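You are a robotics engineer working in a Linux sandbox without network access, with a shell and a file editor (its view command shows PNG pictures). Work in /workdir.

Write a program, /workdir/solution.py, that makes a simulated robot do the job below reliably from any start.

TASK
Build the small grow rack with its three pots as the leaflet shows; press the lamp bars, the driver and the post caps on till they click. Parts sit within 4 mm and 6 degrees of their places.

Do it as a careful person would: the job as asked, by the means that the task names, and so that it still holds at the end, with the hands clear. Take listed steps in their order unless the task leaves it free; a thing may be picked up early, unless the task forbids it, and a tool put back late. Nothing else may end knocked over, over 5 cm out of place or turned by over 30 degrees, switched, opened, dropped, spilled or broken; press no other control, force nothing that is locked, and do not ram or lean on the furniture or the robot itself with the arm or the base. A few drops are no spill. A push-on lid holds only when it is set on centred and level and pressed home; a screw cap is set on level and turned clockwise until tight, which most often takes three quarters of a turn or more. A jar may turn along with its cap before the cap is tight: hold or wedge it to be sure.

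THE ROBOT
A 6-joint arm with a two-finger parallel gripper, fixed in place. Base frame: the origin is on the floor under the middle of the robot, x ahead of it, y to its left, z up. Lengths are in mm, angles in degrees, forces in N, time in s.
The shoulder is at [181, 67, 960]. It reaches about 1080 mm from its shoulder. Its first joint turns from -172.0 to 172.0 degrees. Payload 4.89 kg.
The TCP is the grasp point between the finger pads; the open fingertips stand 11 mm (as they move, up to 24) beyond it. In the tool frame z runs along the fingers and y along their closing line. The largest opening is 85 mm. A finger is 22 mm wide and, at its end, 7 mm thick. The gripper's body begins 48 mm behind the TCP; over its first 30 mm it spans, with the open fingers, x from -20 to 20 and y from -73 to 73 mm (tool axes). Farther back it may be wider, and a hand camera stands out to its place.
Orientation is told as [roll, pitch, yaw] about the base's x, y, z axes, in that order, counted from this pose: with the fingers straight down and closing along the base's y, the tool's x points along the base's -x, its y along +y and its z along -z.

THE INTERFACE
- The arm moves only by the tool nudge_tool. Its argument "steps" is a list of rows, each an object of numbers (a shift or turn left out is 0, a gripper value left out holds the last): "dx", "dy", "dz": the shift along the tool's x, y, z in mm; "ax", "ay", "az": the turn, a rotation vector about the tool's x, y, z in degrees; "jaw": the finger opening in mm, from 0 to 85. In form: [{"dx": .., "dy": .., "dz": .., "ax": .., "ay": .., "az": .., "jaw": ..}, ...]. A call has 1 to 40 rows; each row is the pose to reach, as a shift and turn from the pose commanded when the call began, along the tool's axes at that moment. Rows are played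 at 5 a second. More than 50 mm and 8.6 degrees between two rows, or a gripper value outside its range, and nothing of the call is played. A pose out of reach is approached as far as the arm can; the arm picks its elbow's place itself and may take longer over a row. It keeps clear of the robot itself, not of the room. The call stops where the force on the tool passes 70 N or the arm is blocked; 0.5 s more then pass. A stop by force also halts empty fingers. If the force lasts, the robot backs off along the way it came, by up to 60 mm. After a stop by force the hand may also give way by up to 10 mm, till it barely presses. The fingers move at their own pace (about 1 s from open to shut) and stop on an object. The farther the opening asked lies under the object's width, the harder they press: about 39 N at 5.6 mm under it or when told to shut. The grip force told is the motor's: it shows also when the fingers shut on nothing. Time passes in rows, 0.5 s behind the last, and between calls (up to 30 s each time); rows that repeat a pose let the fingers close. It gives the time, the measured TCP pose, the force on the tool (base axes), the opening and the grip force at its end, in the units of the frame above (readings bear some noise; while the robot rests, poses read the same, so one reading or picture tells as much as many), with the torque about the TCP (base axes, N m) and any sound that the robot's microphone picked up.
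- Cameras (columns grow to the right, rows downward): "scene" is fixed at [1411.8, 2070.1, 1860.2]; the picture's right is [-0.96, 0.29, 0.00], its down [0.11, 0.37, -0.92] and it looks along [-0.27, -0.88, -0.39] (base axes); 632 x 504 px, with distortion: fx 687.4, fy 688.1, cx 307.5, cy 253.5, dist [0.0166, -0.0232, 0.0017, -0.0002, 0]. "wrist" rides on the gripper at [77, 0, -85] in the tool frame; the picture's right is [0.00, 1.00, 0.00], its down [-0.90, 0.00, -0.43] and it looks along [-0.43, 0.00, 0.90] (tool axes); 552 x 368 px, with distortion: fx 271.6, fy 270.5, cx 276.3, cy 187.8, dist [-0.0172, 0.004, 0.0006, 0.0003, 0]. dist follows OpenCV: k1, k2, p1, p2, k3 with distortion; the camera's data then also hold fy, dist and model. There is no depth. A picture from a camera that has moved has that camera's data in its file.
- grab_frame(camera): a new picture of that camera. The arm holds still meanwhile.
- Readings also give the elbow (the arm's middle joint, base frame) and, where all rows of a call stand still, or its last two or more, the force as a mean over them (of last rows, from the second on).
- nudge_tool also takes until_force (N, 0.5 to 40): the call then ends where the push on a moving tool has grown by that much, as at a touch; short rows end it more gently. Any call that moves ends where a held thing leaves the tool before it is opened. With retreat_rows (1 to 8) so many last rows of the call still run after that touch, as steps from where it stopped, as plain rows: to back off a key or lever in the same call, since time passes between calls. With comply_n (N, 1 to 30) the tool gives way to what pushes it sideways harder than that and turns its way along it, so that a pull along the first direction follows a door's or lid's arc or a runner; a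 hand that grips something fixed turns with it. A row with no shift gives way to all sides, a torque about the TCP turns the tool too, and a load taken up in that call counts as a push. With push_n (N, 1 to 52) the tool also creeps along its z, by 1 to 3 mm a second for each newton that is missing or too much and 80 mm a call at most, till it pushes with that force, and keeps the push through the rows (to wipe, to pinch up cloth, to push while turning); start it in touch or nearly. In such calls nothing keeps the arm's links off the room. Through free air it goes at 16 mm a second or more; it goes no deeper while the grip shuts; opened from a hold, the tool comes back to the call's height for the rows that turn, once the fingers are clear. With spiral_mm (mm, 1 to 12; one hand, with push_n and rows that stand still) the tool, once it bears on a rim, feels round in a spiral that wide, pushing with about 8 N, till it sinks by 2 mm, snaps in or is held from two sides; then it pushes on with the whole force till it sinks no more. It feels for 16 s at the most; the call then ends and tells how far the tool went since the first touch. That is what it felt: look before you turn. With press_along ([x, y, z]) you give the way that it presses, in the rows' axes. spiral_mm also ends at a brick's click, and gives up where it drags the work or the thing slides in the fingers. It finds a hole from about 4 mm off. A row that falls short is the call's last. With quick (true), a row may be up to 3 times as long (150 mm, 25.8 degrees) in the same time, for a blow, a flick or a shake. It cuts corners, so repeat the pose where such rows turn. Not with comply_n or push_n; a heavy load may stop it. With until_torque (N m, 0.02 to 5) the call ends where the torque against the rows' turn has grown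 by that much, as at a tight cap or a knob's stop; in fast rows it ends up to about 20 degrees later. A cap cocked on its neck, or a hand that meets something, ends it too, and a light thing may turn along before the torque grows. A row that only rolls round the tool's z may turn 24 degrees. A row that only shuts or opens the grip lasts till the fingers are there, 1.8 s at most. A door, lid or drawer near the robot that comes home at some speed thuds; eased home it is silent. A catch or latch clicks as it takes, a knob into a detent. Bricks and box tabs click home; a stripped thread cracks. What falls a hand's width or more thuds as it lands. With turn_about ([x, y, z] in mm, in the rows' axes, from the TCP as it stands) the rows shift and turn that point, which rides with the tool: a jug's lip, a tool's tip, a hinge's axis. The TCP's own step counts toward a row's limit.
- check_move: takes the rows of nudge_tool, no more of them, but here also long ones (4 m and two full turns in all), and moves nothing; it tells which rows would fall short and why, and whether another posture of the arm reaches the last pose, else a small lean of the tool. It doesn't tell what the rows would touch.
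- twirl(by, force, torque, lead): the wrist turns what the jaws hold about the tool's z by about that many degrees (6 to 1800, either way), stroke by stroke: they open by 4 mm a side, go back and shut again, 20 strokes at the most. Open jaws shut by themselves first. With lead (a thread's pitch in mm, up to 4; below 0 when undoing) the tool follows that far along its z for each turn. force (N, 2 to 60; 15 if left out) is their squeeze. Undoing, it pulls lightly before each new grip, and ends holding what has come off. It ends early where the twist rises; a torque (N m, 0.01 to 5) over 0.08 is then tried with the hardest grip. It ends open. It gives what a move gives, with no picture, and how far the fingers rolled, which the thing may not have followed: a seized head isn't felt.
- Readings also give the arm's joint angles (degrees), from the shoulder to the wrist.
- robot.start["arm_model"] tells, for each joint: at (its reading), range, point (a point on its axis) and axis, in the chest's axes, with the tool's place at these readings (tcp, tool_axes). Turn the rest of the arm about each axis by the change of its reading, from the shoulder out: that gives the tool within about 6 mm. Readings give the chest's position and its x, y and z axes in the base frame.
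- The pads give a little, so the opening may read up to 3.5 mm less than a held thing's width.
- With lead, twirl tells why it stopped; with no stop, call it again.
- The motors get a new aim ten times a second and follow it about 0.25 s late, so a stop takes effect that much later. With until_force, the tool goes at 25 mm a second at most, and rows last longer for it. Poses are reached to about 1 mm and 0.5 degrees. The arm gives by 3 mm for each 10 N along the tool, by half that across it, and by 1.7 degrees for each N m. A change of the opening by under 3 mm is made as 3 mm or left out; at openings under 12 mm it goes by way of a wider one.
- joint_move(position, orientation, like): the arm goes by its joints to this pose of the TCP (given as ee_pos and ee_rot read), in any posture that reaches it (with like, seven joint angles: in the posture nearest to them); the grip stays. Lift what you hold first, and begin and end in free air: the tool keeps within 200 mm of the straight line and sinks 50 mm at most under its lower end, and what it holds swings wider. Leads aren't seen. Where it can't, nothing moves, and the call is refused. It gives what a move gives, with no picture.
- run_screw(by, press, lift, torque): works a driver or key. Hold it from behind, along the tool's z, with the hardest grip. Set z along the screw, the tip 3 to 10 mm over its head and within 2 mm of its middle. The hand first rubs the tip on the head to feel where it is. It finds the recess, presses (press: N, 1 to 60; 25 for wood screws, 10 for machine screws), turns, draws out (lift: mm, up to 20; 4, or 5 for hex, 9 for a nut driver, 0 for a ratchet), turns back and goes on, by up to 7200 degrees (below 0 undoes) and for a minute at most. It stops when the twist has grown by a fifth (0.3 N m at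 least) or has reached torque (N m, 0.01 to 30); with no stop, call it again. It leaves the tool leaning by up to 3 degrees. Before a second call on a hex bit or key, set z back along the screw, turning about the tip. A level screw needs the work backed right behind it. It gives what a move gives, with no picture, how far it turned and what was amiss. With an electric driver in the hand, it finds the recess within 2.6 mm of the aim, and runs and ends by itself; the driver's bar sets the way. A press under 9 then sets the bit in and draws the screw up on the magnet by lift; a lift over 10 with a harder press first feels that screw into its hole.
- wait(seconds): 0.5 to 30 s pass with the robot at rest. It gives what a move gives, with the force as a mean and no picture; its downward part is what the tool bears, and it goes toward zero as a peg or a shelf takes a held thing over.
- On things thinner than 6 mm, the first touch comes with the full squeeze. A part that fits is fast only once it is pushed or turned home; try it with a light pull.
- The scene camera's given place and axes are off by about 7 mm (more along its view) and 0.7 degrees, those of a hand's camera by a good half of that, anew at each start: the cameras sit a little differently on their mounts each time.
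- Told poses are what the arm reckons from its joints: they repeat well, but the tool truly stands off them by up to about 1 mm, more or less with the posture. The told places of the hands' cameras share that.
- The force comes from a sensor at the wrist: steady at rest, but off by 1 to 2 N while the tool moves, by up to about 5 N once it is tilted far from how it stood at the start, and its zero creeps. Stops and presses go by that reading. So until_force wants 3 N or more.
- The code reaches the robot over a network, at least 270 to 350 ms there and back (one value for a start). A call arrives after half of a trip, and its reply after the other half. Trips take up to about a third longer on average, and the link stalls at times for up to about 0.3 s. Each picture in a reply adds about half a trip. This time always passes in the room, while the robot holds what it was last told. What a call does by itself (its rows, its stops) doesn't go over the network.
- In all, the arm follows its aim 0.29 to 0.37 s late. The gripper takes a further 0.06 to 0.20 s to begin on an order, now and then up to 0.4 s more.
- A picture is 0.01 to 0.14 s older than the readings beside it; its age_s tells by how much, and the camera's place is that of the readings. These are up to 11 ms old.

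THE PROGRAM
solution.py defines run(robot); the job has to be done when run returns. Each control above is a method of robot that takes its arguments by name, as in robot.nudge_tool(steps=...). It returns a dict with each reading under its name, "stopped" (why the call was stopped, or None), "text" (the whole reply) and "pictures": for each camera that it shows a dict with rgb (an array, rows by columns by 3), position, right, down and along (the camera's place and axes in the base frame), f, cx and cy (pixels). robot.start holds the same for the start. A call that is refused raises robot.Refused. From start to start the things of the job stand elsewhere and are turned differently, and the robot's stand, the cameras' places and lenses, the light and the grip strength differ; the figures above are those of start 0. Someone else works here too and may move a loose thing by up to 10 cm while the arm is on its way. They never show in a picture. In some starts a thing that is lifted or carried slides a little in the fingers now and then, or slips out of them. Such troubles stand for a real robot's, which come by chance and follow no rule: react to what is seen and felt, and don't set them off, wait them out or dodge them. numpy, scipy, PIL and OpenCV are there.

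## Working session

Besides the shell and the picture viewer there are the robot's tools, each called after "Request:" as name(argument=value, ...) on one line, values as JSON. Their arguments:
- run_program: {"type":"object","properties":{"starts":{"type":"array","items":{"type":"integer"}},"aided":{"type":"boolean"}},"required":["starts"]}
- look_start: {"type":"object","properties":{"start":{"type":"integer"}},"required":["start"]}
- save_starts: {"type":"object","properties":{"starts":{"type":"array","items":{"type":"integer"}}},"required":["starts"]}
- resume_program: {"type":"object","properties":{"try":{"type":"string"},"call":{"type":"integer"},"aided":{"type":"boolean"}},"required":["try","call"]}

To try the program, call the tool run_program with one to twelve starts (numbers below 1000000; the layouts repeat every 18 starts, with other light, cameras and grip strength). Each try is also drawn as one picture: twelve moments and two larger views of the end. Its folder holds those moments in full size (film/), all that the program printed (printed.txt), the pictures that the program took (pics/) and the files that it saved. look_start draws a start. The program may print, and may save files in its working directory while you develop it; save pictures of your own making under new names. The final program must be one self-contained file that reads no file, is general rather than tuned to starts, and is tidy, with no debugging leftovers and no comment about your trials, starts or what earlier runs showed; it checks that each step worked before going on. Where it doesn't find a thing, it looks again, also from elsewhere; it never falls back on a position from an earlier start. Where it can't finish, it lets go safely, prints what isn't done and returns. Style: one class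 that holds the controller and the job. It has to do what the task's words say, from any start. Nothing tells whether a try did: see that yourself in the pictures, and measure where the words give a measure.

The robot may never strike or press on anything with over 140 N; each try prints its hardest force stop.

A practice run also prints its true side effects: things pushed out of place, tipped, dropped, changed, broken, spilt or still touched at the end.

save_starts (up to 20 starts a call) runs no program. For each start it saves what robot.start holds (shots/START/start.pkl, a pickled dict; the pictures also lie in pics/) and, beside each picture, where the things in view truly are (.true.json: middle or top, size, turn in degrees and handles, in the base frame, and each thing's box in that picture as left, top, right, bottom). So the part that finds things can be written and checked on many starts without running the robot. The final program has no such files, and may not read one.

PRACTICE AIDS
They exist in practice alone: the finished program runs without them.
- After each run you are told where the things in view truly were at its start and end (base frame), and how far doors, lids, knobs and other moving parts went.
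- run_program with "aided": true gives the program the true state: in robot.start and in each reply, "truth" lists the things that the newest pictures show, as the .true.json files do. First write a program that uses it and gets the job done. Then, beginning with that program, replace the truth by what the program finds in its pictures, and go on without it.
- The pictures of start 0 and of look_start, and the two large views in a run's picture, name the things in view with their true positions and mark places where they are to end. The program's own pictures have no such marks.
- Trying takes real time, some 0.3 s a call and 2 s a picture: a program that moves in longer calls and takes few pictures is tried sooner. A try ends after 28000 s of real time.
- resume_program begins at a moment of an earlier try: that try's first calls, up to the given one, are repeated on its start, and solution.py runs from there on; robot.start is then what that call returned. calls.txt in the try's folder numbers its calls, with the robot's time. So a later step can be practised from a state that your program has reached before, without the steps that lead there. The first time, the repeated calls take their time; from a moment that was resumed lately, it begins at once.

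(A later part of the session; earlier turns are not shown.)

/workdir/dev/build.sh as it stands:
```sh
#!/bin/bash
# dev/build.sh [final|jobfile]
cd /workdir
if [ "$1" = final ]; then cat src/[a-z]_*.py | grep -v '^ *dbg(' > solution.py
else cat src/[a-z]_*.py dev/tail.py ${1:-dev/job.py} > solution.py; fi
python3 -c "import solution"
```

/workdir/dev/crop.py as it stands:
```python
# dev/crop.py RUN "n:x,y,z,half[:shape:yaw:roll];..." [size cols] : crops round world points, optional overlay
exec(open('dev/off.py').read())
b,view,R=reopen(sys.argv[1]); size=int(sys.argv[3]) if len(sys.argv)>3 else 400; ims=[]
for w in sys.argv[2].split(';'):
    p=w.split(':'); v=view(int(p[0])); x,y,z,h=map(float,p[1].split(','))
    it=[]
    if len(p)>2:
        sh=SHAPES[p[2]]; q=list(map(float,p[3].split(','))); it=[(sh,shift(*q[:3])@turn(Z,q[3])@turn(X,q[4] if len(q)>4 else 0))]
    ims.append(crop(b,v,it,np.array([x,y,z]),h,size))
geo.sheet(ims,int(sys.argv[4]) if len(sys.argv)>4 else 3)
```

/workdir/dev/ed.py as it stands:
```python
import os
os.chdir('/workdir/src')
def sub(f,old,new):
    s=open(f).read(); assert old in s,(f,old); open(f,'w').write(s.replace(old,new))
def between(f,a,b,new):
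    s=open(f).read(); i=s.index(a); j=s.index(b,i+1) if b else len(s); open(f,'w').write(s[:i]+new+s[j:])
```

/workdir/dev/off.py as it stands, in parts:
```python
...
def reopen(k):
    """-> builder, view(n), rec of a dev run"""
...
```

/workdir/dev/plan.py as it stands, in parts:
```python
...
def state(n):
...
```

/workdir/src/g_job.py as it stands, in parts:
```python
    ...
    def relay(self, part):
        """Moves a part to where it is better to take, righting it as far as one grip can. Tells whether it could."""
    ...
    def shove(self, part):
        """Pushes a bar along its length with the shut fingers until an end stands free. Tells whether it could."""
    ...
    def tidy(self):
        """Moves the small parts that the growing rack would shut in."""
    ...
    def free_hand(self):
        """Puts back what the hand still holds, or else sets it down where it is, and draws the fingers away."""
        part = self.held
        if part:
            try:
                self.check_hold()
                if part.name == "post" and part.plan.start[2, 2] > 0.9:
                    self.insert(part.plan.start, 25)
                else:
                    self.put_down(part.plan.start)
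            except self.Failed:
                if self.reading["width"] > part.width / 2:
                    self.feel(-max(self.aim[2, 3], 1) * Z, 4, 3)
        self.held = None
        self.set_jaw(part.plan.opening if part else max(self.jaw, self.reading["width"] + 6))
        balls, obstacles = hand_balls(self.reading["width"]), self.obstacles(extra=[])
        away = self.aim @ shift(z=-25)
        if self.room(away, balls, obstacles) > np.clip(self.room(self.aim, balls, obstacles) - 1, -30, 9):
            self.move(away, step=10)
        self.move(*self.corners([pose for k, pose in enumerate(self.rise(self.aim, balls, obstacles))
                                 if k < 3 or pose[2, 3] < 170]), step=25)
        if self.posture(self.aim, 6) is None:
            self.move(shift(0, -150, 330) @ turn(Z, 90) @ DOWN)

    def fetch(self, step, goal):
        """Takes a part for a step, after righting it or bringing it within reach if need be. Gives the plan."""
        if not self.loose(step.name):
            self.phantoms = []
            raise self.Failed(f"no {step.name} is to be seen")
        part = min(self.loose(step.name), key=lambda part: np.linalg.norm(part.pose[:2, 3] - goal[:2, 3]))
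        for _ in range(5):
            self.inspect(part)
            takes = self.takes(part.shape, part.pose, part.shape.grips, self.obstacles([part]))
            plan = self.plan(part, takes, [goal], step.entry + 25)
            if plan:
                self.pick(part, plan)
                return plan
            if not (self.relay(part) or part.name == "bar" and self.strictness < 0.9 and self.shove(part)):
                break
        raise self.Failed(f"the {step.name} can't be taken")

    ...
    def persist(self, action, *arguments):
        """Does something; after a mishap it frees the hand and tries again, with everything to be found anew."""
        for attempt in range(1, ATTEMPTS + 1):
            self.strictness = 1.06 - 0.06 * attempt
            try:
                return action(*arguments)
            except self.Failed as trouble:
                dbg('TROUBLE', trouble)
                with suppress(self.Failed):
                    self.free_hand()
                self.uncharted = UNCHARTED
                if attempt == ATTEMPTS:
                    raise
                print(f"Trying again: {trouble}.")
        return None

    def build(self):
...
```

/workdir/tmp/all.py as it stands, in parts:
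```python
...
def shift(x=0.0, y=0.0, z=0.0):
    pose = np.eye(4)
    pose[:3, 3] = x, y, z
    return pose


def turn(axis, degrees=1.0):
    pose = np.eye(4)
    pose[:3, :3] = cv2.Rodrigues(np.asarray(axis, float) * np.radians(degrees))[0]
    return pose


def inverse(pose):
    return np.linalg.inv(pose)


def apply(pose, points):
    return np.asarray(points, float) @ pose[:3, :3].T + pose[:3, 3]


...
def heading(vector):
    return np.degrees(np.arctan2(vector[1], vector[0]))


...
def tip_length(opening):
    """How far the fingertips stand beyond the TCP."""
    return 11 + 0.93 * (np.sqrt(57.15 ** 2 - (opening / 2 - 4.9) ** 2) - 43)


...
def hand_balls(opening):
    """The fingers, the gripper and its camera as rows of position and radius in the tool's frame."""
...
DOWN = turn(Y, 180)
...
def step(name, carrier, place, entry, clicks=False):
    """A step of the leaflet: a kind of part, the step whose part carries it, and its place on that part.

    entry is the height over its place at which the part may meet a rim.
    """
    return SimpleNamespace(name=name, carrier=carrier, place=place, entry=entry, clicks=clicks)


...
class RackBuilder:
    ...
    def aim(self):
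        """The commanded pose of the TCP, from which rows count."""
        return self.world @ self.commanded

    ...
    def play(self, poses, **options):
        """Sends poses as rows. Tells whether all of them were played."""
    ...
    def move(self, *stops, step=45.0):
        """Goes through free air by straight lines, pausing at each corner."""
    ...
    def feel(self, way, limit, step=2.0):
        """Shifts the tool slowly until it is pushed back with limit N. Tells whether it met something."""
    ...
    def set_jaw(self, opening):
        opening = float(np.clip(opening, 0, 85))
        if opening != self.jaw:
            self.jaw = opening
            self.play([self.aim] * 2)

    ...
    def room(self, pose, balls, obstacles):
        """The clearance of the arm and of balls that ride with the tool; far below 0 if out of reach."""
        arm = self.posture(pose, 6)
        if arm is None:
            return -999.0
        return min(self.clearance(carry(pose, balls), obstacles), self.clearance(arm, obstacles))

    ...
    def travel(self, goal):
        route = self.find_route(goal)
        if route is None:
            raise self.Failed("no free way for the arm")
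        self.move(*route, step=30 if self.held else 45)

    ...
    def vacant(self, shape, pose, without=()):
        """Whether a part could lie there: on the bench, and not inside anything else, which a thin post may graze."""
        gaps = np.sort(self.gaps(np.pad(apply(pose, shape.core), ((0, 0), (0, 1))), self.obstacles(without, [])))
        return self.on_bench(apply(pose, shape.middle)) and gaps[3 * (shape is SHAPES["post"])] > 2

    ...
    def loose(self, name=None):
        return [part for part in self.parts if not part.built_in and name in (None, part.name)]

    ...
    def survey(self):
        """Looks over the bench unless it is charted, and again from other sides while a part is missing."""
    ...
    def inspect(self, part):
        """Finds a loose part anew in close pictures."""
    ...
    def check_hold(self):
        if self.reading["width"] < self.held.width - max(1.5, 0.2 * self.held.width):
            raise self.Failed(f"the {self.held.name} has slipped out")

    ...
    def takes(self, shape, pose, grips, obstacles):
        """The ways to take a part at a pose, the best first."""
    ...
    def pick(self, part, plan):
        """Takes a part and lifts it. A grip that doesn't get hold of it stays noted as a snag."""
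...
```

```bash
cd /workdir; export OMP_NUM_THREADS=1 OPENBLAS_NUM_THREADS=1; cat > tmp/e.py <<'E'
exec(open('/workdir/dev/ed.py').read())
between('g_job.py','    def shove(','    def tidy(','''    def shove(self, part):
        """Pushes a bar along its length with the shut fingers until an end stands free. Tells whether it could."""
        shape, obstacles = part.shape, self.obstacles([part])
        for yaw, y, twist in product((0, 180), (0, 6, -6), (0, 180)):
            frame = shift(*apply(part.pose, shape.middle)) @ turn(Z, heading(part.pose[:3, 0]) + yaw)
            start = frame @ shift(-shape.size / 2 - 18, y, tip_length(0) + 1) @ turn(Z, twist) @ DOWN
            way = 43 * frame[:3, 0]
            pushed = shift(*0.84 * way) @ part.pose
            if (min(self.room(pose, hand_balls(0), obstacles) for pose in (start, shift(*way) @ start)) > 0
                    and self.vacant(shape, pushed, [part]) and self.takes(shape, pushed, shape.spare_grips, obstacles)):
                self.set_jaw(0)
                self.travel(shift(z=30) @ start)
                if self.feel(-30 * Z, 6) or self.feel(way, 6):
                    raise self.Failed(f"the {part.name} can't be pushed along")
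                part.pose = pushed
                self.move(shift(*-0.1 * way + 30 * Z) @ self.aim, step=10)
                return True
        return False

''')
E
python3 tmp/e.py; sed -n '/def shove/,/def tidy/p' src/g_job.py | awk 'length>120'; cat > dev/job_bars.py <<'E'
def job(b, rec):
    """normal job, but before bar 1 one bar is laid against the other"""
    build_in = b.build_in; state = {}
    def build_in2(step):
        if step.name == 'bar' and not state:
            state['x'] = 1
            b.survey()
            a, c = sorted(b.loose('bar'), key=lambda p: -p.pose[1, 3])
            b.inspect(c); b.inspect(a)
            plan = b.plan(a, b.takes(a.shape, a.pose, a.shape.grips, b.obstacles([a])), [a.pose], 30)
            b.pick(a, plan)
            rng = np.random.default_rng(int(rec.start['pictures']['wrist']['rgb'].sum()))
            goal = shift(c.pose[0, 3] - plan.end[0, 3] + rng.uniform(-6, 6), c.pose[1, 3] - plan.end[1, 3] + 21.5, 15) @ plan.end
            b.move(goal @ inverse(a.grip), step=8); b.held = None; b.set_jaw(30); b.move(shift(z=80) @ b.aim)
            raise b.Failed('bars together')
        return build_in(step)
    b.build_in = build_in2
    b.build()
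E
dev/build.sh dev/job_bars.py
```

```text
(no output)
```

Request:
run_program(starts=[16,13])

```text
start 16: the program ran to its end; ended at 1292 s after 535 calls; force stops 0; side effects: none; picture: runs/045_start16/film.png
truly, at the start (base frame, mm): drip tray middle [307.0, -642.0, 757.0], turned -162.0 degrees; kale pot middle [480.0, -542.0, 780.0], turned -136.0 degrees; shiso pot middle [318.0, -410.0, 780.0], turned -135.0 degrees; radish pot middle [382.0, -474.0, 780.0], turned -132.0 degrees; chrome post middle [675.0, -60.0, 835.0], turned -135.0 degrees; tapered collar middle [222.0, -402.0, 758.0], turned -111.0 degrees; chrome post middle [721.0, -106.0, 835.0], turned -135.0 degrees; tapered collar middle [364.0, -330.0, 758.0], turned -3.0 degrees; chrome post middle [767.0, -152.0, 835.0], turned -135.0 degrees; tapered collar middle [426.0, -409.0, 758.0], turned -135.0 degrees; chrome post middle [813.0, -198.0, 835.0], turned -135.0 degrees; tapered collar middle [468.0, -451.0, 758.0], turned -135.0 degrees; lamp frame middle [916.0, -37.0, 760.0], turned -42.0 degrees; lamp bar middle [523.0, -212.0, 763.0], turned -135.0 degrees; lamp bar middle [484.0, -173.0, 763.0], turned -135.0 degrees; clip-on driver middle [537.0, -499.0, 762.0], turned 132.0 degrees
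truly, at the end (base frame, mm): drip tray middle [615.0, -303.0, 782.0], turned -135.0 degrees; kale pot middle [666.0, -251.0, 808.0], turned -134.0 degrees; shiso pot middle [614.0, -304.0, 808.0], turned -45.0 degrees; radish pot middle [563.0, -355.0, 808.0], turned -45.0 degrees; chrome post middle [667.0, -165.0, 841.0], turned -135.0 degrees; tapered collar middle [666.0, -165.0, 901.0], turned -111.0 degrees; chrome post middle [476.0, -356.0, 841.0], turned -135.0 degrees; chrome post middle [754.0, -253.0, 841.0], turned -135.0 degrees; tapered collar middle [475.0, -356.0, 901.0], turned -119.0 degrees; chrome post middle [563.0, -444.0, 841.0], turned -135.0 degrees; lamp frame middle [614.0, -304.0, 906.0], turned 45.0 degrees; lamp bar middle [500.0, -187.0, 763.0], turned -135.0 degrees; lamp bar middle [484.0, -173.0, 763.0], turned -135.0 degrees; clip-on driver middle [537.0, -499.0, 762.0], turned 132.0 degrees; post cap middle [417.0, -325.0, 756.0], turned -135.0 degrees; post cap middle [616.0, -100.0, 756.0], turned 90.0 degrees
Trying again: the kale pot isn't where it was seen.
Trying again: bars together.
Trying again: the bar can't be taken.
Trying again: the bar can't be taken.
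Trying again: the bar can't be taken.
Trying again: the bar can't be taken.
Trying again: the bar can't be taken.
Stopped: the bar can't be taken. Not done: bar 1, bar 2, driver, cap 1, cap 2, cap 3, cap 4.

start 13: the program ran to its end; ended at 1524 s after 625 calls; force stops 0; side effects: none; picture: runs/045_start13/film.png
truly, at the start (base frame, mm): drip tray middle [346.0, -580.0, 758.0], turned -45.0 degrees; kale pot middle [481.0, -573.0, 780.0], turned -138.0 degrees; shiso pot middle [354.0, -445.0, 780.0], turned -135.0 degrees; radish pot middle [417.0, -509.0, 780.0], turned -132.0 degrees; chrome post middle [711.0, -95.0, 835.0], turned -135.0 degrees; tapered collar middle [365.0, -342.0, 758.0], turned -124.0 degrees; chrome post middle [757.0, -141.0, 835.0], turned -135.0 degrees; tapered collar middle [465.0, -370.0, 758.0], turned -34.0 degrees; chrome post middle [803.0, -187.0, 835.0], turned -135.0 degrees; tapered collar middle [461.0, -444.0, 758.0], turned -135.0 degrees; chrome post middle [849.0, -233.0, 835.0], turned -135.0 degrees; tapered collar middle [503.0, -486.0, 758.0], turned -135.0 degrees; lamp frame middle [909.0, -52.0, 760.0], turned 148.0 degrees; lamp bar middle [559.0, -247.0, 763.0], turned -135.0 degrees; lamp bar middle [520.0, -209.0, 763.0], turned -135.0 degrees; clip-on driver middle [552.0, -537.0, 762.0], turned -45.0 degrees
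truly, at the end (base frame, mm): drip tray middle [651.0, -338.0, 782.0], turned 45.0 degrees; kale pot middle [703.0, -286.0, 808.0], turned -135.0 degrees; shiso pot middle [652.0, -338.0, 808.0], turned 135.0 degrees; radish pot middle [599.0, -390.0, 808.0], turned 135.0 degrees; chrome post middle [702.0, -200.0, 841.0], turned -135.0 degrees; tapered collar middle [702.0, -200.0, 901.0], turned -125.0 degrees; chrome post middle [511.0, -391.0, 841.0], turned -135.0 degrees; tapered collar middle [511.0, -391.0, 901.0], turned -52.0 degrees; chrome post middle [790.0, -288.0, 841.0], turned -135.0 degrees; chrome post middle [599.0, -479.0, 841.0], turned -135.0 degrees; lamp frame middle [651.0, -339.0, 906.0], turned 45.0 degrees; lamp bar middle [676.0, -365.0, 920.0], turned 45.0 degrees; lamp bar middle [625.0, -314.0, 920.0], turned -135.0 degrees; clip-on driver middle [651.0, -339.0, 926.0], turned -135.0 degrees; post cap middle [790.0, -288.0, 926.0], turned 42.0 degrees; post cap middle [511.0, -391.0, 926.0], turned 144.0 degrees
Trying again: bars together.
Trying again: the bar can't be taken.
Trying again: the bar has slipped out.
Trying again: no place to look from.
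The rack is built.
```

```bash
cd /workdir; sed -n '/bars together/,$p' runs/045_start13/log.txt | grep -B10 -A12 "slipped out" | cut -c1-210; sed -n '/no place to look/,$p' runs/045_start13/log.txt | head -6 | cut -c1-200; grep "^parts" runs/045_start16/log.txt | tail -1 | sed 's/.*frame/frame/'
```

```text
ORIENT [0.5 -185.2 7.2|0.0 0.0 0.2] 0.97 0.36 1.02 [0.5 -177.4 12.4|76.6 0.0 0.2] 0.74 0.42 0.62 [0.5 -185.2 22.9|-179.0 0.1 0.2] 0.93 -0.75 0.82 [0.6 -193.0 16.1|-103.4 0.0 0.2] 0.74 -0.19 0.53
INSPECT bar [0.5 -185.2 7.2|0.0 0.0 0.2]
PLAN 1.54 [-0.0 0.0 26.9|180.0 0.0 180.0] [0.5 -185.2 7.2|0.0 0.0 0.2] [0.0 -36.7 163.6|-0.0 0.0 179.9] 36 36
  #472 t1146.7 n2  [-25.3 -164.5 112.1|0.0 25.5 140.0] w 36.3 g 0.0 F [ 1.6 -2.2 -0.7]
  #473 t1152.9 n26  [0.5 -185.0 56.7|-0.2 0.3 0.4] w 36.3 g 0.1 F [ 0.5 -0.8 -0.7]
  #474 pic
HOVER bar [0.5 -185.2 7.2|0.0 0.0 0.2] [0.8 -185.1 7.3|0.0 0.0 0.2] 0.97
  #475 t1155.7 n6 {'until_force': 6} [0.5 -184.8 34.0|-0.3 0.2 0.4] w 36.3 g 0.1 F [ 0.6 -1.1 -0.2]
  #476 t1157.7 n2  [0.4 -184.7 34.2|-0.2 0.3 -0.1] w 19.9 g 35.8 F [ 0.6 -0.9 -0.4]
  #477 t1159.4 n4  [0.4 -184.9 54.0|-0.2 0.2 -0.1] w 13.2 g 1.2 F [ 0.8 -0.9 -1. ]
TROUBLE the bar has slipped out
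  #478 t1160.1 n19 {'until_force': 4} [0.4 -184.9 54.0|-0.2 0.3 -0.1] w 0.0 g 26.0 F [ 0.9 -0.7 -1. ] stopped in row 1: the held thing left the tool; the commanded pose is now the measured one
TROUBLE no place to look from
  #479 t1171.9 n2  [0.4 -184.9 54.0|-0.2 0.3 -0.1] w 35.9 g 0.0 F [ 0.6 -0.9 -1. ]
  #480 t1173.7 n4  [0.5 -185.1 78.7|-0.2 0.3 -0.1] w 35.9 g 0.0 F [ 0.7 -1.  -1.2]
  #481 t1175.7 n5  [0.4 -184.9 163.0|-0.2 0.3 -0.1] w 35.9 g 0.1 F [ 0.9 -0.7 -1. ]
  #482 t1179.6 n14  [420.5 -136.4 249.3|-0.0 7.4 89.8] w 35.9 g 0.2 F [ 0.3 -1.3 -0.5]
  #483 t1181.8 n2  [420.2 -136.3 249.4|-0.1 7.4 89.7] w 85.3 g 0.0 F [ 0.4 -1.3 -0.5]
  #484 pic
  #485 t1184.7 n6  [209.9 -136.3 248.9|-0.2 7.4 89.8] w 85.3 g 0.2 F [ 1.2 -1.3 -0.5]
  #486 pic
  #487 t1187.4 n6  [-0.3 -136.4 248.9|-0.2 7.4 90.2] w 85.3 g 0.1 F [ 0.8 -1.3 -1. ]
  #488 pic
TROUBLE no place to look from
  #479 t1171.9 n2  [0.4 -184.9 54.0|-0.2 0.3 -0.1] w 35.9 g 0.0 F [ 0.6 -0.9 -1. ]
  #480 t1173.7 n4  [0.5 -185.1 78.7|-0.2 0.3 -0.1] w 35.9 g 0.0 F [ 0.7 -1.  -1.2]
  #481 t1175.7 n5  [0.4 -184.9 163.0|-0.2 0.3 -0.1] w 35.9 g 0.1 F [ 0.9 -0.7 -1. ]
  #482 t1179.6 n14  [420.5 -136.4 249.3|-0.0 7.4 89.8] w 35.9 g 0.2 F [ 0.3 -1.3 -0.5]
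  #483 t1181.8 n2  [420.2 -136.3 249.4|-0.1 7.4 89.7] w 85.3 g 0.0 F [ 0.4 -1.3 -0.5]
frame [0.2 -1.1 144.8|0.0 -0.0 -0.0] bar [0.4 -185.5 6.4|-0.1 -0.5 0.0] bar [-0.6 -164.7 6.5|-2.9 -0.3 0.1] driver [193.1 84.3 -1.4|0.7 0.5 87.4] cap [-241.5 -201.3 -0.1|0.1 -0.2 0.9] cap [-145.1 -144.1 -0.0|0.0 4.2 -1.1] cap [155.2 -184.8 0.0|1.3 2.8 0.6] cap [155.3 -124.8 -0.0|3.6 2.0 -0.1]
```

```bash
cd /workdir; export OMP_NUM_THREADS=1 OPENBLAS_NUM_THREADS=1; cat > tmp/e.py <<'E'
exec(open('/workdir/dev/ed.py').read())
between('g_job.py','''        part = min(self.loose(step.name)''','''        raise self.Failed(f"the {step.name} can't be taken")''','''        for part in sorted(self.loose(step.name), key=lambda part: np.linalg.norm(part.pose[:2, 3] - goal[:2, 3])):
            for _ in range(5):
                self.inspect(part)
                takes = self.takes(part.shape, part.pose, part.shape.grips, self.obstacles([part]))
                plan = self.plan(part, takes, [goal], step.entry + 25)
                if plan:
                    self.pick(part, plan)
                    return plan
                if not (self.relay(part) or part.name == "bar" and self.strictness < 0.9 and self.shove(part)):
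                    break
''')
sub('g_job.py','''        if part:
            try:
                self.check_hold()
''','''        if part:
            try:
                self.play([self.aim] * 4)
                self.check_hold()
''')
sub('g_job.py','''                if self.reading["width"] > part.width / 2:
                    self.feel(-max(self.aim[2, 3], 1) * Z, 4, 3)
''','''                with suppress(self.Failed):
                    if self.reading["width"] > part.width / 2:
                        self.feel(-max(self.aim[2, 3], 1) * Z, 4, 3)
''')
E
python3 tmp/e.py; dev/build.sh dev/job_bars.py
```

```text
(no output)
```

Request:
run_program(starts=[16])

```text
start 16: the program ran to its end; ended at 1417 s after 593 calls; force stops 0; side effects: none; picture: runs/046_start16/film.png
truly, at the start (base frame, mm): drip tray middle [307.0, -642.0, 757.0], turned -162.0 degrees; kale pot middle [480.0, -542.0, 780.0], turned -136.0 degrees; shiso pot middle [318.0, -410.0, 780.0], turned -135.0 degrees; radish pot middle [382.0, -474.0, 780.0], turned -132.0 degrees; chrome post middle [675.0, -60.0, 835.0], turned -135.0 degrees; tapered collar middle [222.0, -402.0, 758.0], turned -111.0 degrees; chrome post middle [721.0, -106.0, 835.0], turned -135.0 degrees; tapered collar middle [364.0, -330.0, 758.0], turned -3.0 degrees; chrome post middle [767.0, -152.0, 835.0], turned -135.0 degrees; tapered collar middle [426.0, -409.0, 758.0], turned -135.0 degrees; chrome post middle [813.0, -198.0, 835.0], turned -135.0 degrees; tapered collar middle [468.0, -451.0, 758.0], turned -135.0 degrees; lamp frame middle [916.0, -37.0, 760.0], turned -42.0 degrees; lamp bar middle [523.0, -212.0, 763.0], turned -135.0 degrees; lamp bar middle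 [484.0, -173.0, 763.0], turned -135.0 degrees; clip-on driver middle [537.0, -499.0, 762.0], turned 132.0 degrees
truly, at the end (base frame, mm): drip tray middle [614.0, -305.0, 782.0], turned -135.0 degrees; kale pot middle [665.0, -253.0, 808.0], turned -135.0 degrees; shiso pot middle [613.0, -304.0, 808.0], turned 134.0 degrees; radish pot middle [561.0, -356.0, 808.0], turned 135.0 degrees; chrome post middle [667.0, -165.0, 841.0], turned -135.0 degrees; chrome post middle [476.0, -356.0, 841.0], turned -135.0 degrees; chrome post middle [754.0, -253.0, 841.0], turned -135.0 degrees; tapered collar middle [476.0, -356.0, 901.0], turned -119.0 degrees; chrome post middle [563.0, -444.0, 841.0], turned -129.0 degrees; tapered collar middle [563.0, -444.0, 901.0], turned -133.0 degrees; lamp frame middle [615.0, -304.0, 906.0], turned 45.0 degrees; lamp bar middle [590.0, -278.0, 920.0], turned -135.0 degrees; lamp bar middle [641.0, -329.0, 920.0], turned 45.0 degrees; clip-on driver middle [615.0, -304.0, 926.0], turned 45.0 degrees; post cap middle [563.0, -443.0, 927.0], turned -118.0 degrees; post cap middle [616.0, -100.0, 756.0], turned 90.0 degrees
Trying again: stopped in row 5: the held thing left the tool.
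Trying again: bars together.
Trying again: the bar can't be taken.
^^^^^^^^^
  File "solution.py", line 1409, in strain
    arms = [self.posture(end) for end in (pose, pose @ shift(z=-grip.hover), shift(z=lift) @ pose)]
                                                                ^^^^^^^^^^
AttributeError: 'types.SimpleNamespace' object has no attribute 'hover'
```

```bash
cd /workdir; tail -42 runs/046_start16/log.txt | head -26 | cut -c1-220; python3 -m pyflakes --version; python3 -m pylint --version; python3 -c "import coverage"
```

```text
PRESS cap [0.1 -0.2 -13.5|-0.1 0.0 0.2] False
  #587 t1404.3 n2  [135.1 61.7 192.5|0.0 0.1 90.1] w 35.1 g 0.0 F [-0.2  1.5 -0.3]
  #588 t1406.3 n5  [135.1 61.6 214.8|0.0 0.1 90.1] w 35.1 g 0.0 F [-0.6  1.8 -0.8]
  #589 t1409.1 n9  [142.9 66.4 229.3|0.0 -4.5 35.1] w 35.1 g 0.1 F [-0.2  1.3 -1.2]
  #590 t1411.3 n2  [143.0 66.3 229.3|0.0 -4.5 35.1] w 84.8 g 0.0 F [-0.4  1.7 -1. ]
  #591 pic
  #592 t1416.1 n17  [127.8 66.8 229.1|-0.1 -4.4 144.8] w 84.8 g 0.1 F [-0.3  1.3 -0.2]
  #593 pic
BASE [0.4 -0.0 -0.0|0.0 -0.0 -0.0] 0.89
CHECK cap [134.9 61.2 169.4|-0.0 0.0 89.9] [135.0 61.6 170.4|-0.0 0.0 90.0] 0.99 [135.0 61.6 170.6|-0.2 -0.4 90.5] 0.99
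Traceback (most recent call last):
  File "solution.py", line 1785, in run
    job(b, rec)
    ~~~^^^^^^^^
  File "solution.py", line 1809, in job
    b.build()
    ~~~~~~~^^
  File "solution.py", line 1745, in build
    self.done[label] = self.persist(self.build_in, step)
                       ~~~~~~~~~~~~^^^^^^^^^^^^^^^^^^^^^
  File "solution.py", line 1725, in persist
    return action(*arguments)
  File "solution.py", line 1807, in build_in2
    return build_in(step)
  File "solution.py", line 1716, in build_in
    self.press_home(part)
python3.13: No module named pyflakes
python3.13: No module named pylint
Traceback (most recent call last):
  File "<string>", line 1, in <module>
    import coverage
ModuleNotFoundError: No module named 'coverage'
```

```bash
cd /workdir; sed -n '/===== cap/,/PRESS cap/p' runs/046_start16/log.txt | tail -n +8 | cut -c1-200; grep -h "^PRESS cap" runs/04*/log.txt | awk '{print $5, $NF}' | cut -d'|' -f1 | sort -n | uniq -c | awk '{printf "%s:%s ", $2,$1}'; grep -c "^PRESS.*False" runs/0[34]*/log.txt | grep -v ":0"
```

```text
  #572 pic
candidates [239.6 -108.6 -0.1|0.6 0.6 59.7] 0.97 [239.8 -108.7 -0.1|-0.5 -0.1 -0.7] 0.95 [240.2 -108.5 -0.2|2.0 -0.7 -59.3] 0.95
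ORIENT [239.8 -108.6 -0.1|-0.0 0.0 59.6] 0.96 0.7 1.07 [239.8 -108.5 15.7|179.6 0.6 59.3] 0.96 -0.79 0.82
INSPECT cap [239.8 -108.6 -0.1|-0.0 0.0 59.6]
PLAN 1.85 [-0.0 0.0 27.0|180.0 0.0 180.0] [239.8 -108.6 -0.1|-0.0 0.0 89.6] [134.9 61.2 169.4|-0.0 0.0 89.9] 35.6 35.6
  #573 t1377.0 n2  [238.1 -76.1 45.0|0.0 25.4 94.8] w 35.9 g 0.1 F [-1.   1.6 -0.5]
  #574 t1380.1 n10  [239.9 -108.2 50.9|-0.1 0.1 89.6] w 35.9 g 0.0 F [-0.7  1.6  0.1]
  #575 pic
HOVER cap [239.8 -108.6 -0.1|-0.0 0.0 89.6] [239.6 -108.8 -0.1|0.0 0.0 89.6] 0.96
  #576 t1382.8 n6 {'until_force': 6} [239.6 -108.3 27.3|-0.1 0.1 89.6] w 35.9 g 0.1 F [0.1 1.2 0. ]
  #577 t1384.8 n2  [239.6 -108.3 27.3|-0.1 0.1 89.6] w 19.5 g 33.3 F [-0.4  1.2  0. ]
  #578 t1386.5 n4  [239.8 -108.3 46.7|-0.1 0.1 89.6] w 19.5 g 32.7 F [-0.3  1.8 -0.8]
  #579 pic
GRIP cap [-0.14  0.12 -0.26] [-0.   -0.01 -0.  ] [ 1.    0.96  0.88 -0.12 -0.12]
  #580 t1391.2 n14  [135.0 61.1 232.1|0.0 0.1 89.9] w 19.5 g 32.5 F [-0.1  1.2 -0.5]
  #581 pic
GRIP cap [0.1  0.11 9.18] [-0.01  0.01  0.  ] [ 0.   -0.04 -0.12 -0.12  0.16]
  #582 t1393.0 n2  [135.1 61.4 222.3|-0.1 0.1 90.1] w 19.5 g 32.8 F [-0.1  1.2 -0.1]
  #583 t1397.2 n16 {'until_force': 6} [135.3 61.7 200.0|-0.1 0.1 90.1] w 19.5 g 33.1 F [-0.4  1.7  0. ]
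DOWN cap [0.0 -0.3 -5.9|-0.1 0.1 0.2]
  #584 t1398.4 n1 {'until_force': 14} [135.1 61.6 199.1|0.0 0.1 90.1] w 19.5 g 32.9 F [-0.5  1.6  0. ]
STAGE 14 -4.85 False
  #585 t1400.2 n4 {'until_force': 24} [135.1 61.5 195.6|0.0 0.1 90.1] w 19.5 g 32.7 F [-1.1  1.5 -0.1]
STAGE 24 -8.35 False
  #586 t1402.1 n5 {'until_force': 38} [135.1 61.7 192.4|-0.1 -0.0 90.1] w 19.5 g 32.7 F [-0.3  1.6  4.2]
STAGE 38 -11.55 False
PRESS cap [0.1 -0.2 -13.5|-0.1 0.0 0.2] False
-13.5:1 -0.8:3 -0.7:1 -0.6:2 -0.5:3 -0.4:5 -0.3:8 -0.2:2 -0.1:5 -0.0:2 0.0:2 0.1:5 0.2:5 0.4:2 0.5:1 0.7:1 0.8:1 runs/046_start16/log.txt:1
```

```bash
cd /workdir; export OMP_NUM_THREADS=1; python3 dev/crop.py 046_start16 "579:239.8,-108.3,28,40;581:135,61,213,40;591:135,61,178,40" 400 3; grep -h "^GRIP" runs/0[34][0-9]_*/log.txt | awk '{s=$0; gsub(/[\[\]]/," ",s); n=split(s,a," "); o=(a[3]=="pot")?1:0; d=sqrt(a[3+o]^2+a[5+o]^2); if (d>1.8) print}' | cut -c1-110 | sort | awk '{c[$2]++; if (c[$2]<=7) print} END{for(k in c) print k,c[k]}'
```

```text
GRIP bar [ 0.    0.15 -2.6 ] [ 0.09  1.2  -0.03] [0.95 0.91 0.83 0.82 0.81]
GRIP bar [ 0.    0.17 -2.33] [ 0.1   1.29 -0.02] [0.94 0.9  0.83 0.83 0.81]
GRIP bar [ 0.    0.17 -2.45] [ 0.1   1.35 -0.04] [0.95 0.91 0.82 0.82 0.81]
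GRIP bar [ 0.    0.18 -2.37] [ 0.1   1.48 -0.06] [0.94 0.9  0.82 0.82 0.81]
GRIP bar [ 0.    0.18 -2.37] [ 0.11  1.43 -0.04] [0.94 0.9  0.82 0.81 0.8 ]
GRIP bar [ 0.    0.19 -2.21] [ 0.11  1.47 -0.05] [0.94 0.9  0.82 0.82 0.81]
GRIP bar [ 0.    0.54 -2.53] [0.15 1.73 0.05] [0.98 0.94 0.81 0.8  0.79]
GRIP cap [0.1  0.11 9.18] [-0.01  0.01  0.  ] [ 0.   -0.04 -0.12 -0.12  0.16]
GRIP cap [0.53 0.33 4.31] [-0.02 -0.03  0.  ] [ 0.   -0.04  0.88  0.88  0.86]
GRIP collar [0.08 0.02 3.1 ] [ 0.01 -0.03  0.  ] [0.35 0.63 0.64 0.63 0.49]
GRIP collar [0.52 0.19 2.45] [ 0.   -0.06  0.  ] [0.53 0.54 0.76 0.72 0.02]
GRIP driver [ 0.11 -0.01  8.25] [ 0.31  0.18 -0.31] [0.24 0.18 0.78 0.88 0.87 0.26]
GRIP driver [-0.43 -0.09  4.16] [-0.17 -0.1   0.18] [0.6  0.07 0.87 0.19 0.14 0.29]
GRIP driver [0.72 0.13 1.72] [ 0.04  0.11 -0.09] [1.   0.96 0.88 0.27 0.3  0.21]
GRIP frame [ 1.46 -0.14  4.69] [ 0.34 -0.28 -0.18] [0.35 0.3  0.66 0.65 0.46]
GRIP frame [-0.41  0.28  6.62] [0.29 0.15 0.21] [0.51 0.39 0.68 0.82 0.83]
GRIP frame [-0.41  0.72  6.73] [ 0.06 -0.38  0.12] [0.49 0.5  0.76 0.81 0.82]
GRIP frame [0.89 0.06 5.67] [ 0.38  0.58 -0.11] [0.52 0.48 0.82 0.82 0.82]
GRIP kale pot [-1.35 -0.53  6.67] [ 0.48 -0.96 -0.52] [0.41 0.29 0.73 0.74 0.19 0.15]
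GRIP kale pot [-6.   -0.3  -0.44] [ -0.14 -12.25   0.2 ] [0.18 0.13 0.03 0.05 0.06 0.08 0.25 0.03]
GRIP kale pot [-6.01 -0.23 -0.53] [ -0.14 -12.25   0.3 ] [0.28 0.32 0.14 0.16 0.12 0.15 0.25 0.19]
GRIP kale pot [-6.03 -0.3  -0.49] [ -0.17 -12.27   0.36] [0.17 0.32 0.07 0.05 0.14 0.12 0.23 0.2 ]
GRIP kale pot [-6.04 -0.38 -0.42] [ -0.2  -12.33   0.4 ] [0.3  0.32 0.19 0.16 0.11 0.08 0.22 0.02]
GRIP kale pot [-6.05 -0.43 -0.42] [ -0.25 -12.31   0.55] [0.24 0.27 0.12 0.13 0.13 0.13 0.22 0.15]
GRIP kale pot [-6.05 -0.43 -0.42] [ -0.27 -12.32   0.63] [ 0.15  0.25  0.03 -0.01  0.    0.01]
GRIP post [ 0.   -0.43 12.27] [-0.06  0.01 -0.  ] [0.61 0.74 0.58 0.59 0.61 0.62 0.6  0.5  0.45 0.48 0.46 0.5 
GRIP post [ 0.02  0.18 14.15] [ 0.01 -0.01  0.  ] [0.65 0.72 0.56 0.57 0.66 0.64 0.63 0.6  0.56 0.5  0.5  0.45
GRIP post [ 0.02 -0.58 12.25] [-0.07  0.01  0.  ] [0.57 0.75 0.57 0.53 0.65 0.65 0.68 0.51 0.5  0.48 0.48 0.49
GRIP post [ 0.02 -0.58 12.32] [-0.07  0.01  0.  ] [0.61 0.67 0.6  0.61 0.57 0.6  0.54 0.44 0.46 0.52 0.47 0.46
GRIP post [ 0.03  0.16 14.24] [ 0.01 -0.01  0.  ] [0.66 0.67 0.62 0.63 0.64 0.61 0.61 0.55 0.54 0.48 0.49 0.45
GRIP post [ 0.03  0.17 14.21] [ 0.02 -0.01  0.  ] [0.63 0.71 0.59 0.58 0.65 0.63 0.62 0.53 0.58 0.56 0.58 0.44
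GRIP post [ 0.03 -0.01  1.89] [ 0.01 -0.    0.  ] [0.84 0.8  0.73 0.67 0.62 0.61 0.59 0.57 0.57 0.58 0.55 0.53
GRIP radish pot [-0.58 -0.77  7.72] [ 0.57 -0.6  -0.94] [0.3  0.72 0.57 0.64 0.6  0.31]
GRIP radish pot [-0.63 -0.79  7.66] [ 0.69 -0.68 -1.08] [0.28 0.73 0.53 0.61 0.59 0.22 0.28 0.34]
GRIP radish pot [-0.64 -0.71  7.68] [ 0.47 -0.59 -0.76] [0.31 0.27 0.64 0.67 0.64 0.03]
GRIP radish pot [-1.11 -0.28 11.1 ] [ 0.42 -0.48 -0.63] [0.33 0.25 0.24 0.63 0.63 0.27]
GRIP radish pot [-1.31 -0.29 11.05] [ 0.54 -0.67 -0.77] [0.27 0.73 0.26 0.62 0.65 0.21 0.43 0.36]
GRIP radish pot [0.43 0.61 8.06] [-0.21  1.26  0.18] [0.27 0.2  0.68 0.74 0.42 0.25]
GRIP shiso pot [ 0.1   0.79 15.44] [-0.33  1.12  0.81] [0.24 0.2  0.1  0.27 0.66 0.69]
GRIP shiso pot [ 0.26 -1.16 17.03] [-0.72 -0.74  0.1 ] [0.19 0.15 0.11 0.03 0.18 0.67]
GRIP shiso pot [-0.32 -0.43  7.93] [ 0.35 -1.6  -0.75] [0.22 0.18 0.3  0.59 0.41 0.15]
GRIP shiso pot [-0.52 -0.5   6.89] [ 0.37 -0.48 -0.81] [0.46 0.55 0.48 0.44 0.16 0.21]
GRIP shiso pot [-0.63 -0.23  6.9 ] [ 0.46  0.38 -0.35] [0.27 0.22 0.73 0.74 0.37 0.12]
GRIP shiso pot [-0.79 -0.69 10.14] [ 0.4   0.71 -0.66] [0.26 0.21 0.71 0.73 0.74 0.14]
GRIP tray [ 0.01 -0.22  6.72] [ 0.85 -0.04 -0.23] [0.48 0.43 0.3  0.85 0.73]
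GRIP tray [ 0.03 -0.2   6.63] [0.74 0.06 0.07] [0.35 0.31 0.21 0.88 0.88]
GRIP tray [ 0.04  0.58 -1.83] [0.9  0.24 0.38] [0.89 0.88 0.77 0.23 0.28]
GRIP tray [ 0.04 -0.44  7.79] [-0.05 -0.07 -0.2 ] [0.37 0.33 0.24 0.88 0.87]
GRIP tray [ 0.07 -0.    2.91] [1.75 0.64 0.28] [0.43 0.41 0.88 0.81 0.81]
GRIP tray [ 0.14 -0.66  2.2 ] [3.25 0.75 0.21] [0.36 0.95 0.87 0.88 0.8 ]
GRIP tray [ 0.14 -0.68  2.23] [3.44 0.78 0.21] [0.34 0.95 0.86 0.67 0.81 0.61 0.4 ]
radish 6
driver 3
cap 2
frame 4
kale 9
post 47
tray 8
shiso 6
collar 2
bar 74
```

View /workdir/tmp/a.png

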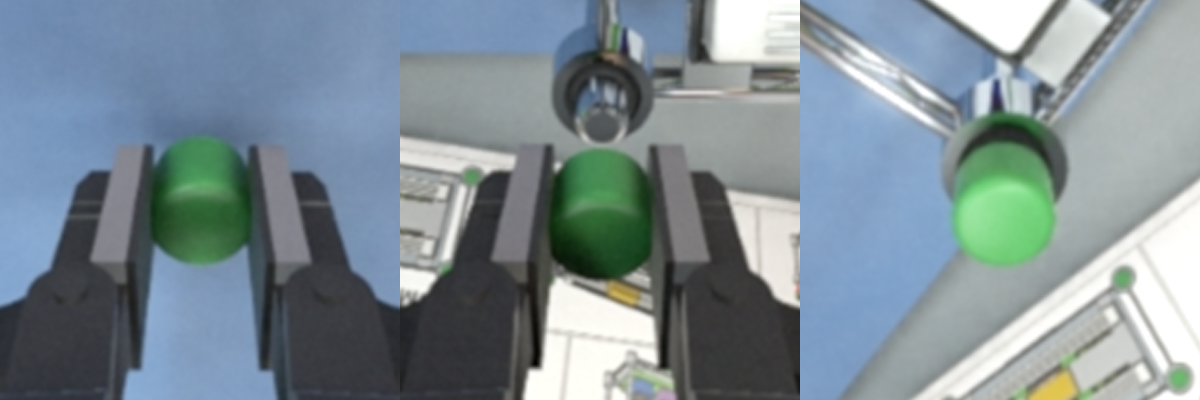

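```bash
cd /workdir; python3 - <<'E'
import glob,re
for f in sorted(glob.glob('runs/0[234]*/log.txt')):
    if int(f[5:8])<28: continue
    L=open(f).read().splitlines(); last=None
    for i,l in enumerate(L):
        if l.startswith('PLAN'): last=None; plan=l
        if l.startswith('GRIP'):
            g=re.findall(r'\[([^\]]*)\]?',l); 
            if len(g)<3: continue
            sc=max(map(float,g[2].split())); name=l.split('[')[0][5:]
            if last is not None and sc<last-0.3 and sc<0.6 and 'post' not in name:
                print(f[5:-8],L[i-1].split()[0],name,last,sc,g[0],'|',re.search(r'\|([^\]]*)',plan)[1])
            if last is None: last=sc
E
```

```text
030_start20 #278 collar  0.92 0.57  0.11 -0.1   0.42 | 180.0 0.0 180.0
030_start35 #285 collar  0.91 0.58 -0.02 -0.05  0.1  | 180.0 0.0 180.0
031_start41 #303 collar  0.9 0.59  0.1  -0.09  0.24 | 180.0 0.0 180.0
032_start50 #326 collar  0.88 0.57 0.   0.04 0.26 | 180.0 0.0 180.0
032_start52 #298 collar  0.93 0.52  0.09 -0.04  0.29 | 180.0 0.0 180.0
034_start83 #257 collar  0.9 0.59  0.04 -0.1   0.17 | 180.0 0.0 180.0
035_start13 #287 shiso pot  0.8 0.36 -0.77 -0.01 -1.46 | 180.0 0.0 180.0
037_start9 #287 collar  0.93 0.57  0.21 -0.14  0.55 | 180.0 0.0 180.0
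040_start95 #176 radish pot  0.93 0.19 0.07 0.01 0.01 | 180.0 0.0 180.0
042_start12 #143 kale pot  0.91 0.58  0.18 -0.01  0.35 | 180.0 55.0 180.0
042_start12 #228 shiso pot  0.89 0.41 -0.86  0.08 -0.6  | 180.0 55.0 180.0
042_start12 #476 collar  0.89 0.49  0.04 -0.08  0.2  | 180.0 0.0 180.0
042_start13 #121 kale pot  0.96 0.39 -0.2   0.45 -0.31 | 180.0 24.0 180.0
042_start17 #260 shiso pot  0.89 0.53 -0.34  0.14  0.25 | 180.0 55.0 180.0
042_start4 #336 collar  0.89 0.56 -0.14  0.15 -0.23 | 180.0 0.0 180.0
042_start9 #324 collar  0.88 0.55  0.1  -0.14  0.29 | 180.0 0.0 180.0
046_start16 #581 cap  1.0 0.16 0.1  0.11 9.18 | 180.0 0.0 180.0
```

```bash
cd /workdir; grep -A12 "#176 pic" runs/040_start95/log.txt | cut -c1-170; grep -B8 "#176 pic" runs/040_start95/log.txt | cut -c1-170; cat > tmp/g.py <<'E'
exec(open('/workdir/dev/off.py').read())
b,view,R=reopen('040_start95')
ims=[np.clip(view(n).rgb,0,255).astype(np.uint8)[60:,100:450,::-1].copy() for n in (174,176)]
cv2.imwrite('tmp/a.png',np.hstack(ims))
E
python3 tmp/g.py
```

```text
  #176 pic
GRIP radish pot [0.07 0.01 0.01] [ 0.    0.07 -0.01] [0.19 0.12 0.13 0.17 0.18 0.17]
  #177 t390.9 n3  [73.9 1.0 95.0|-0.2 -0.1 179.9] w 51.3 g 34.4 F [-0.3 -0.1 -0.2]
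  #178 t396.3 n22 {'until_force': 6} [73.7 1.9 67.5|-0.3 -0.0 180.0] w 51.3 g 34.9 F [-0.6  0.1  1. ] stopped in row 22: FORCE; 
DOWN radish pot [-0.2 -1.1 -1.6|-0.3 0.1 0.0]
  #179 t398.1 n2  [73.7 1.7 67.5|-0.3 -0.1 180.0] w 68.1 g 0.1 F [-0.4 -0.3  0.5]
  #180 t400.7 n8  [73.9 1.5 121.5|-0.3 -0.1 180.0] w 68.1 g 0.1 F [-0.3 -0.1 -0.2]
  #181 t406.0 n21  [59.4 -8.6 142.1|-0.2 -4.2 35.2] w 68.1 g 0.0 F [-0.5 -0.5 -0.3]
  #182 t407.8 n2  [59.4 -8.6 142.0|-0.2 -4.2 35.2] w 84.9 g 0.1 F [-0.4 -0.6 -0.2]
  #183 pic
  #184 t412.6 n17  [88.1 -9.2 142.1|0.2 -4.3 145.0] w 84.9 g 0.1 F [-0.8 -0.5  0.1]
  #185 pic
BASE [-0.1 0.2 -0.0|0.0 0.0 -0.1] 0.96
  #170 pic
HOVER radish pot [284.6 -43.9 0.2|0.0 0.0 92.9] [284.3 -43.7 0.2|-0.0 -0.0 93.1] 0.73
  #171 t379.5 n14 {'until_force': 6} [284.4 -43.5 42.6|-0.1 -0.2 93.0] w 68.1 g 0.0 F [-0.3 -0.6  0.2]
  #172 t382.2 n2  [284.4 -43.6 42.8|-0.2 -0.2 93.0] w 51.6 g 35.4 F [-0.3 -0.3  0.1]
  #173 t384.1 n4  [284.2 -43.7 62.7|-0.2 -0.2 93.0] w 51.6 g 35.5 F [-0.4 -0.6 -1.1]
  #174 pic
GRIP radish pot [-0.37  0.32 -0.36] [ 0.01 -0.11  0.05] [ 0.93  0.89  0.83  0.01  0.02 -0.07]
  #175 t388.8 n15  [73.6 1.4 113.6|-0.0 0.1 180.0] w 51.3 g 35.0 F [ 0.2 -0.5 -0.7]
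  #176 pic
```

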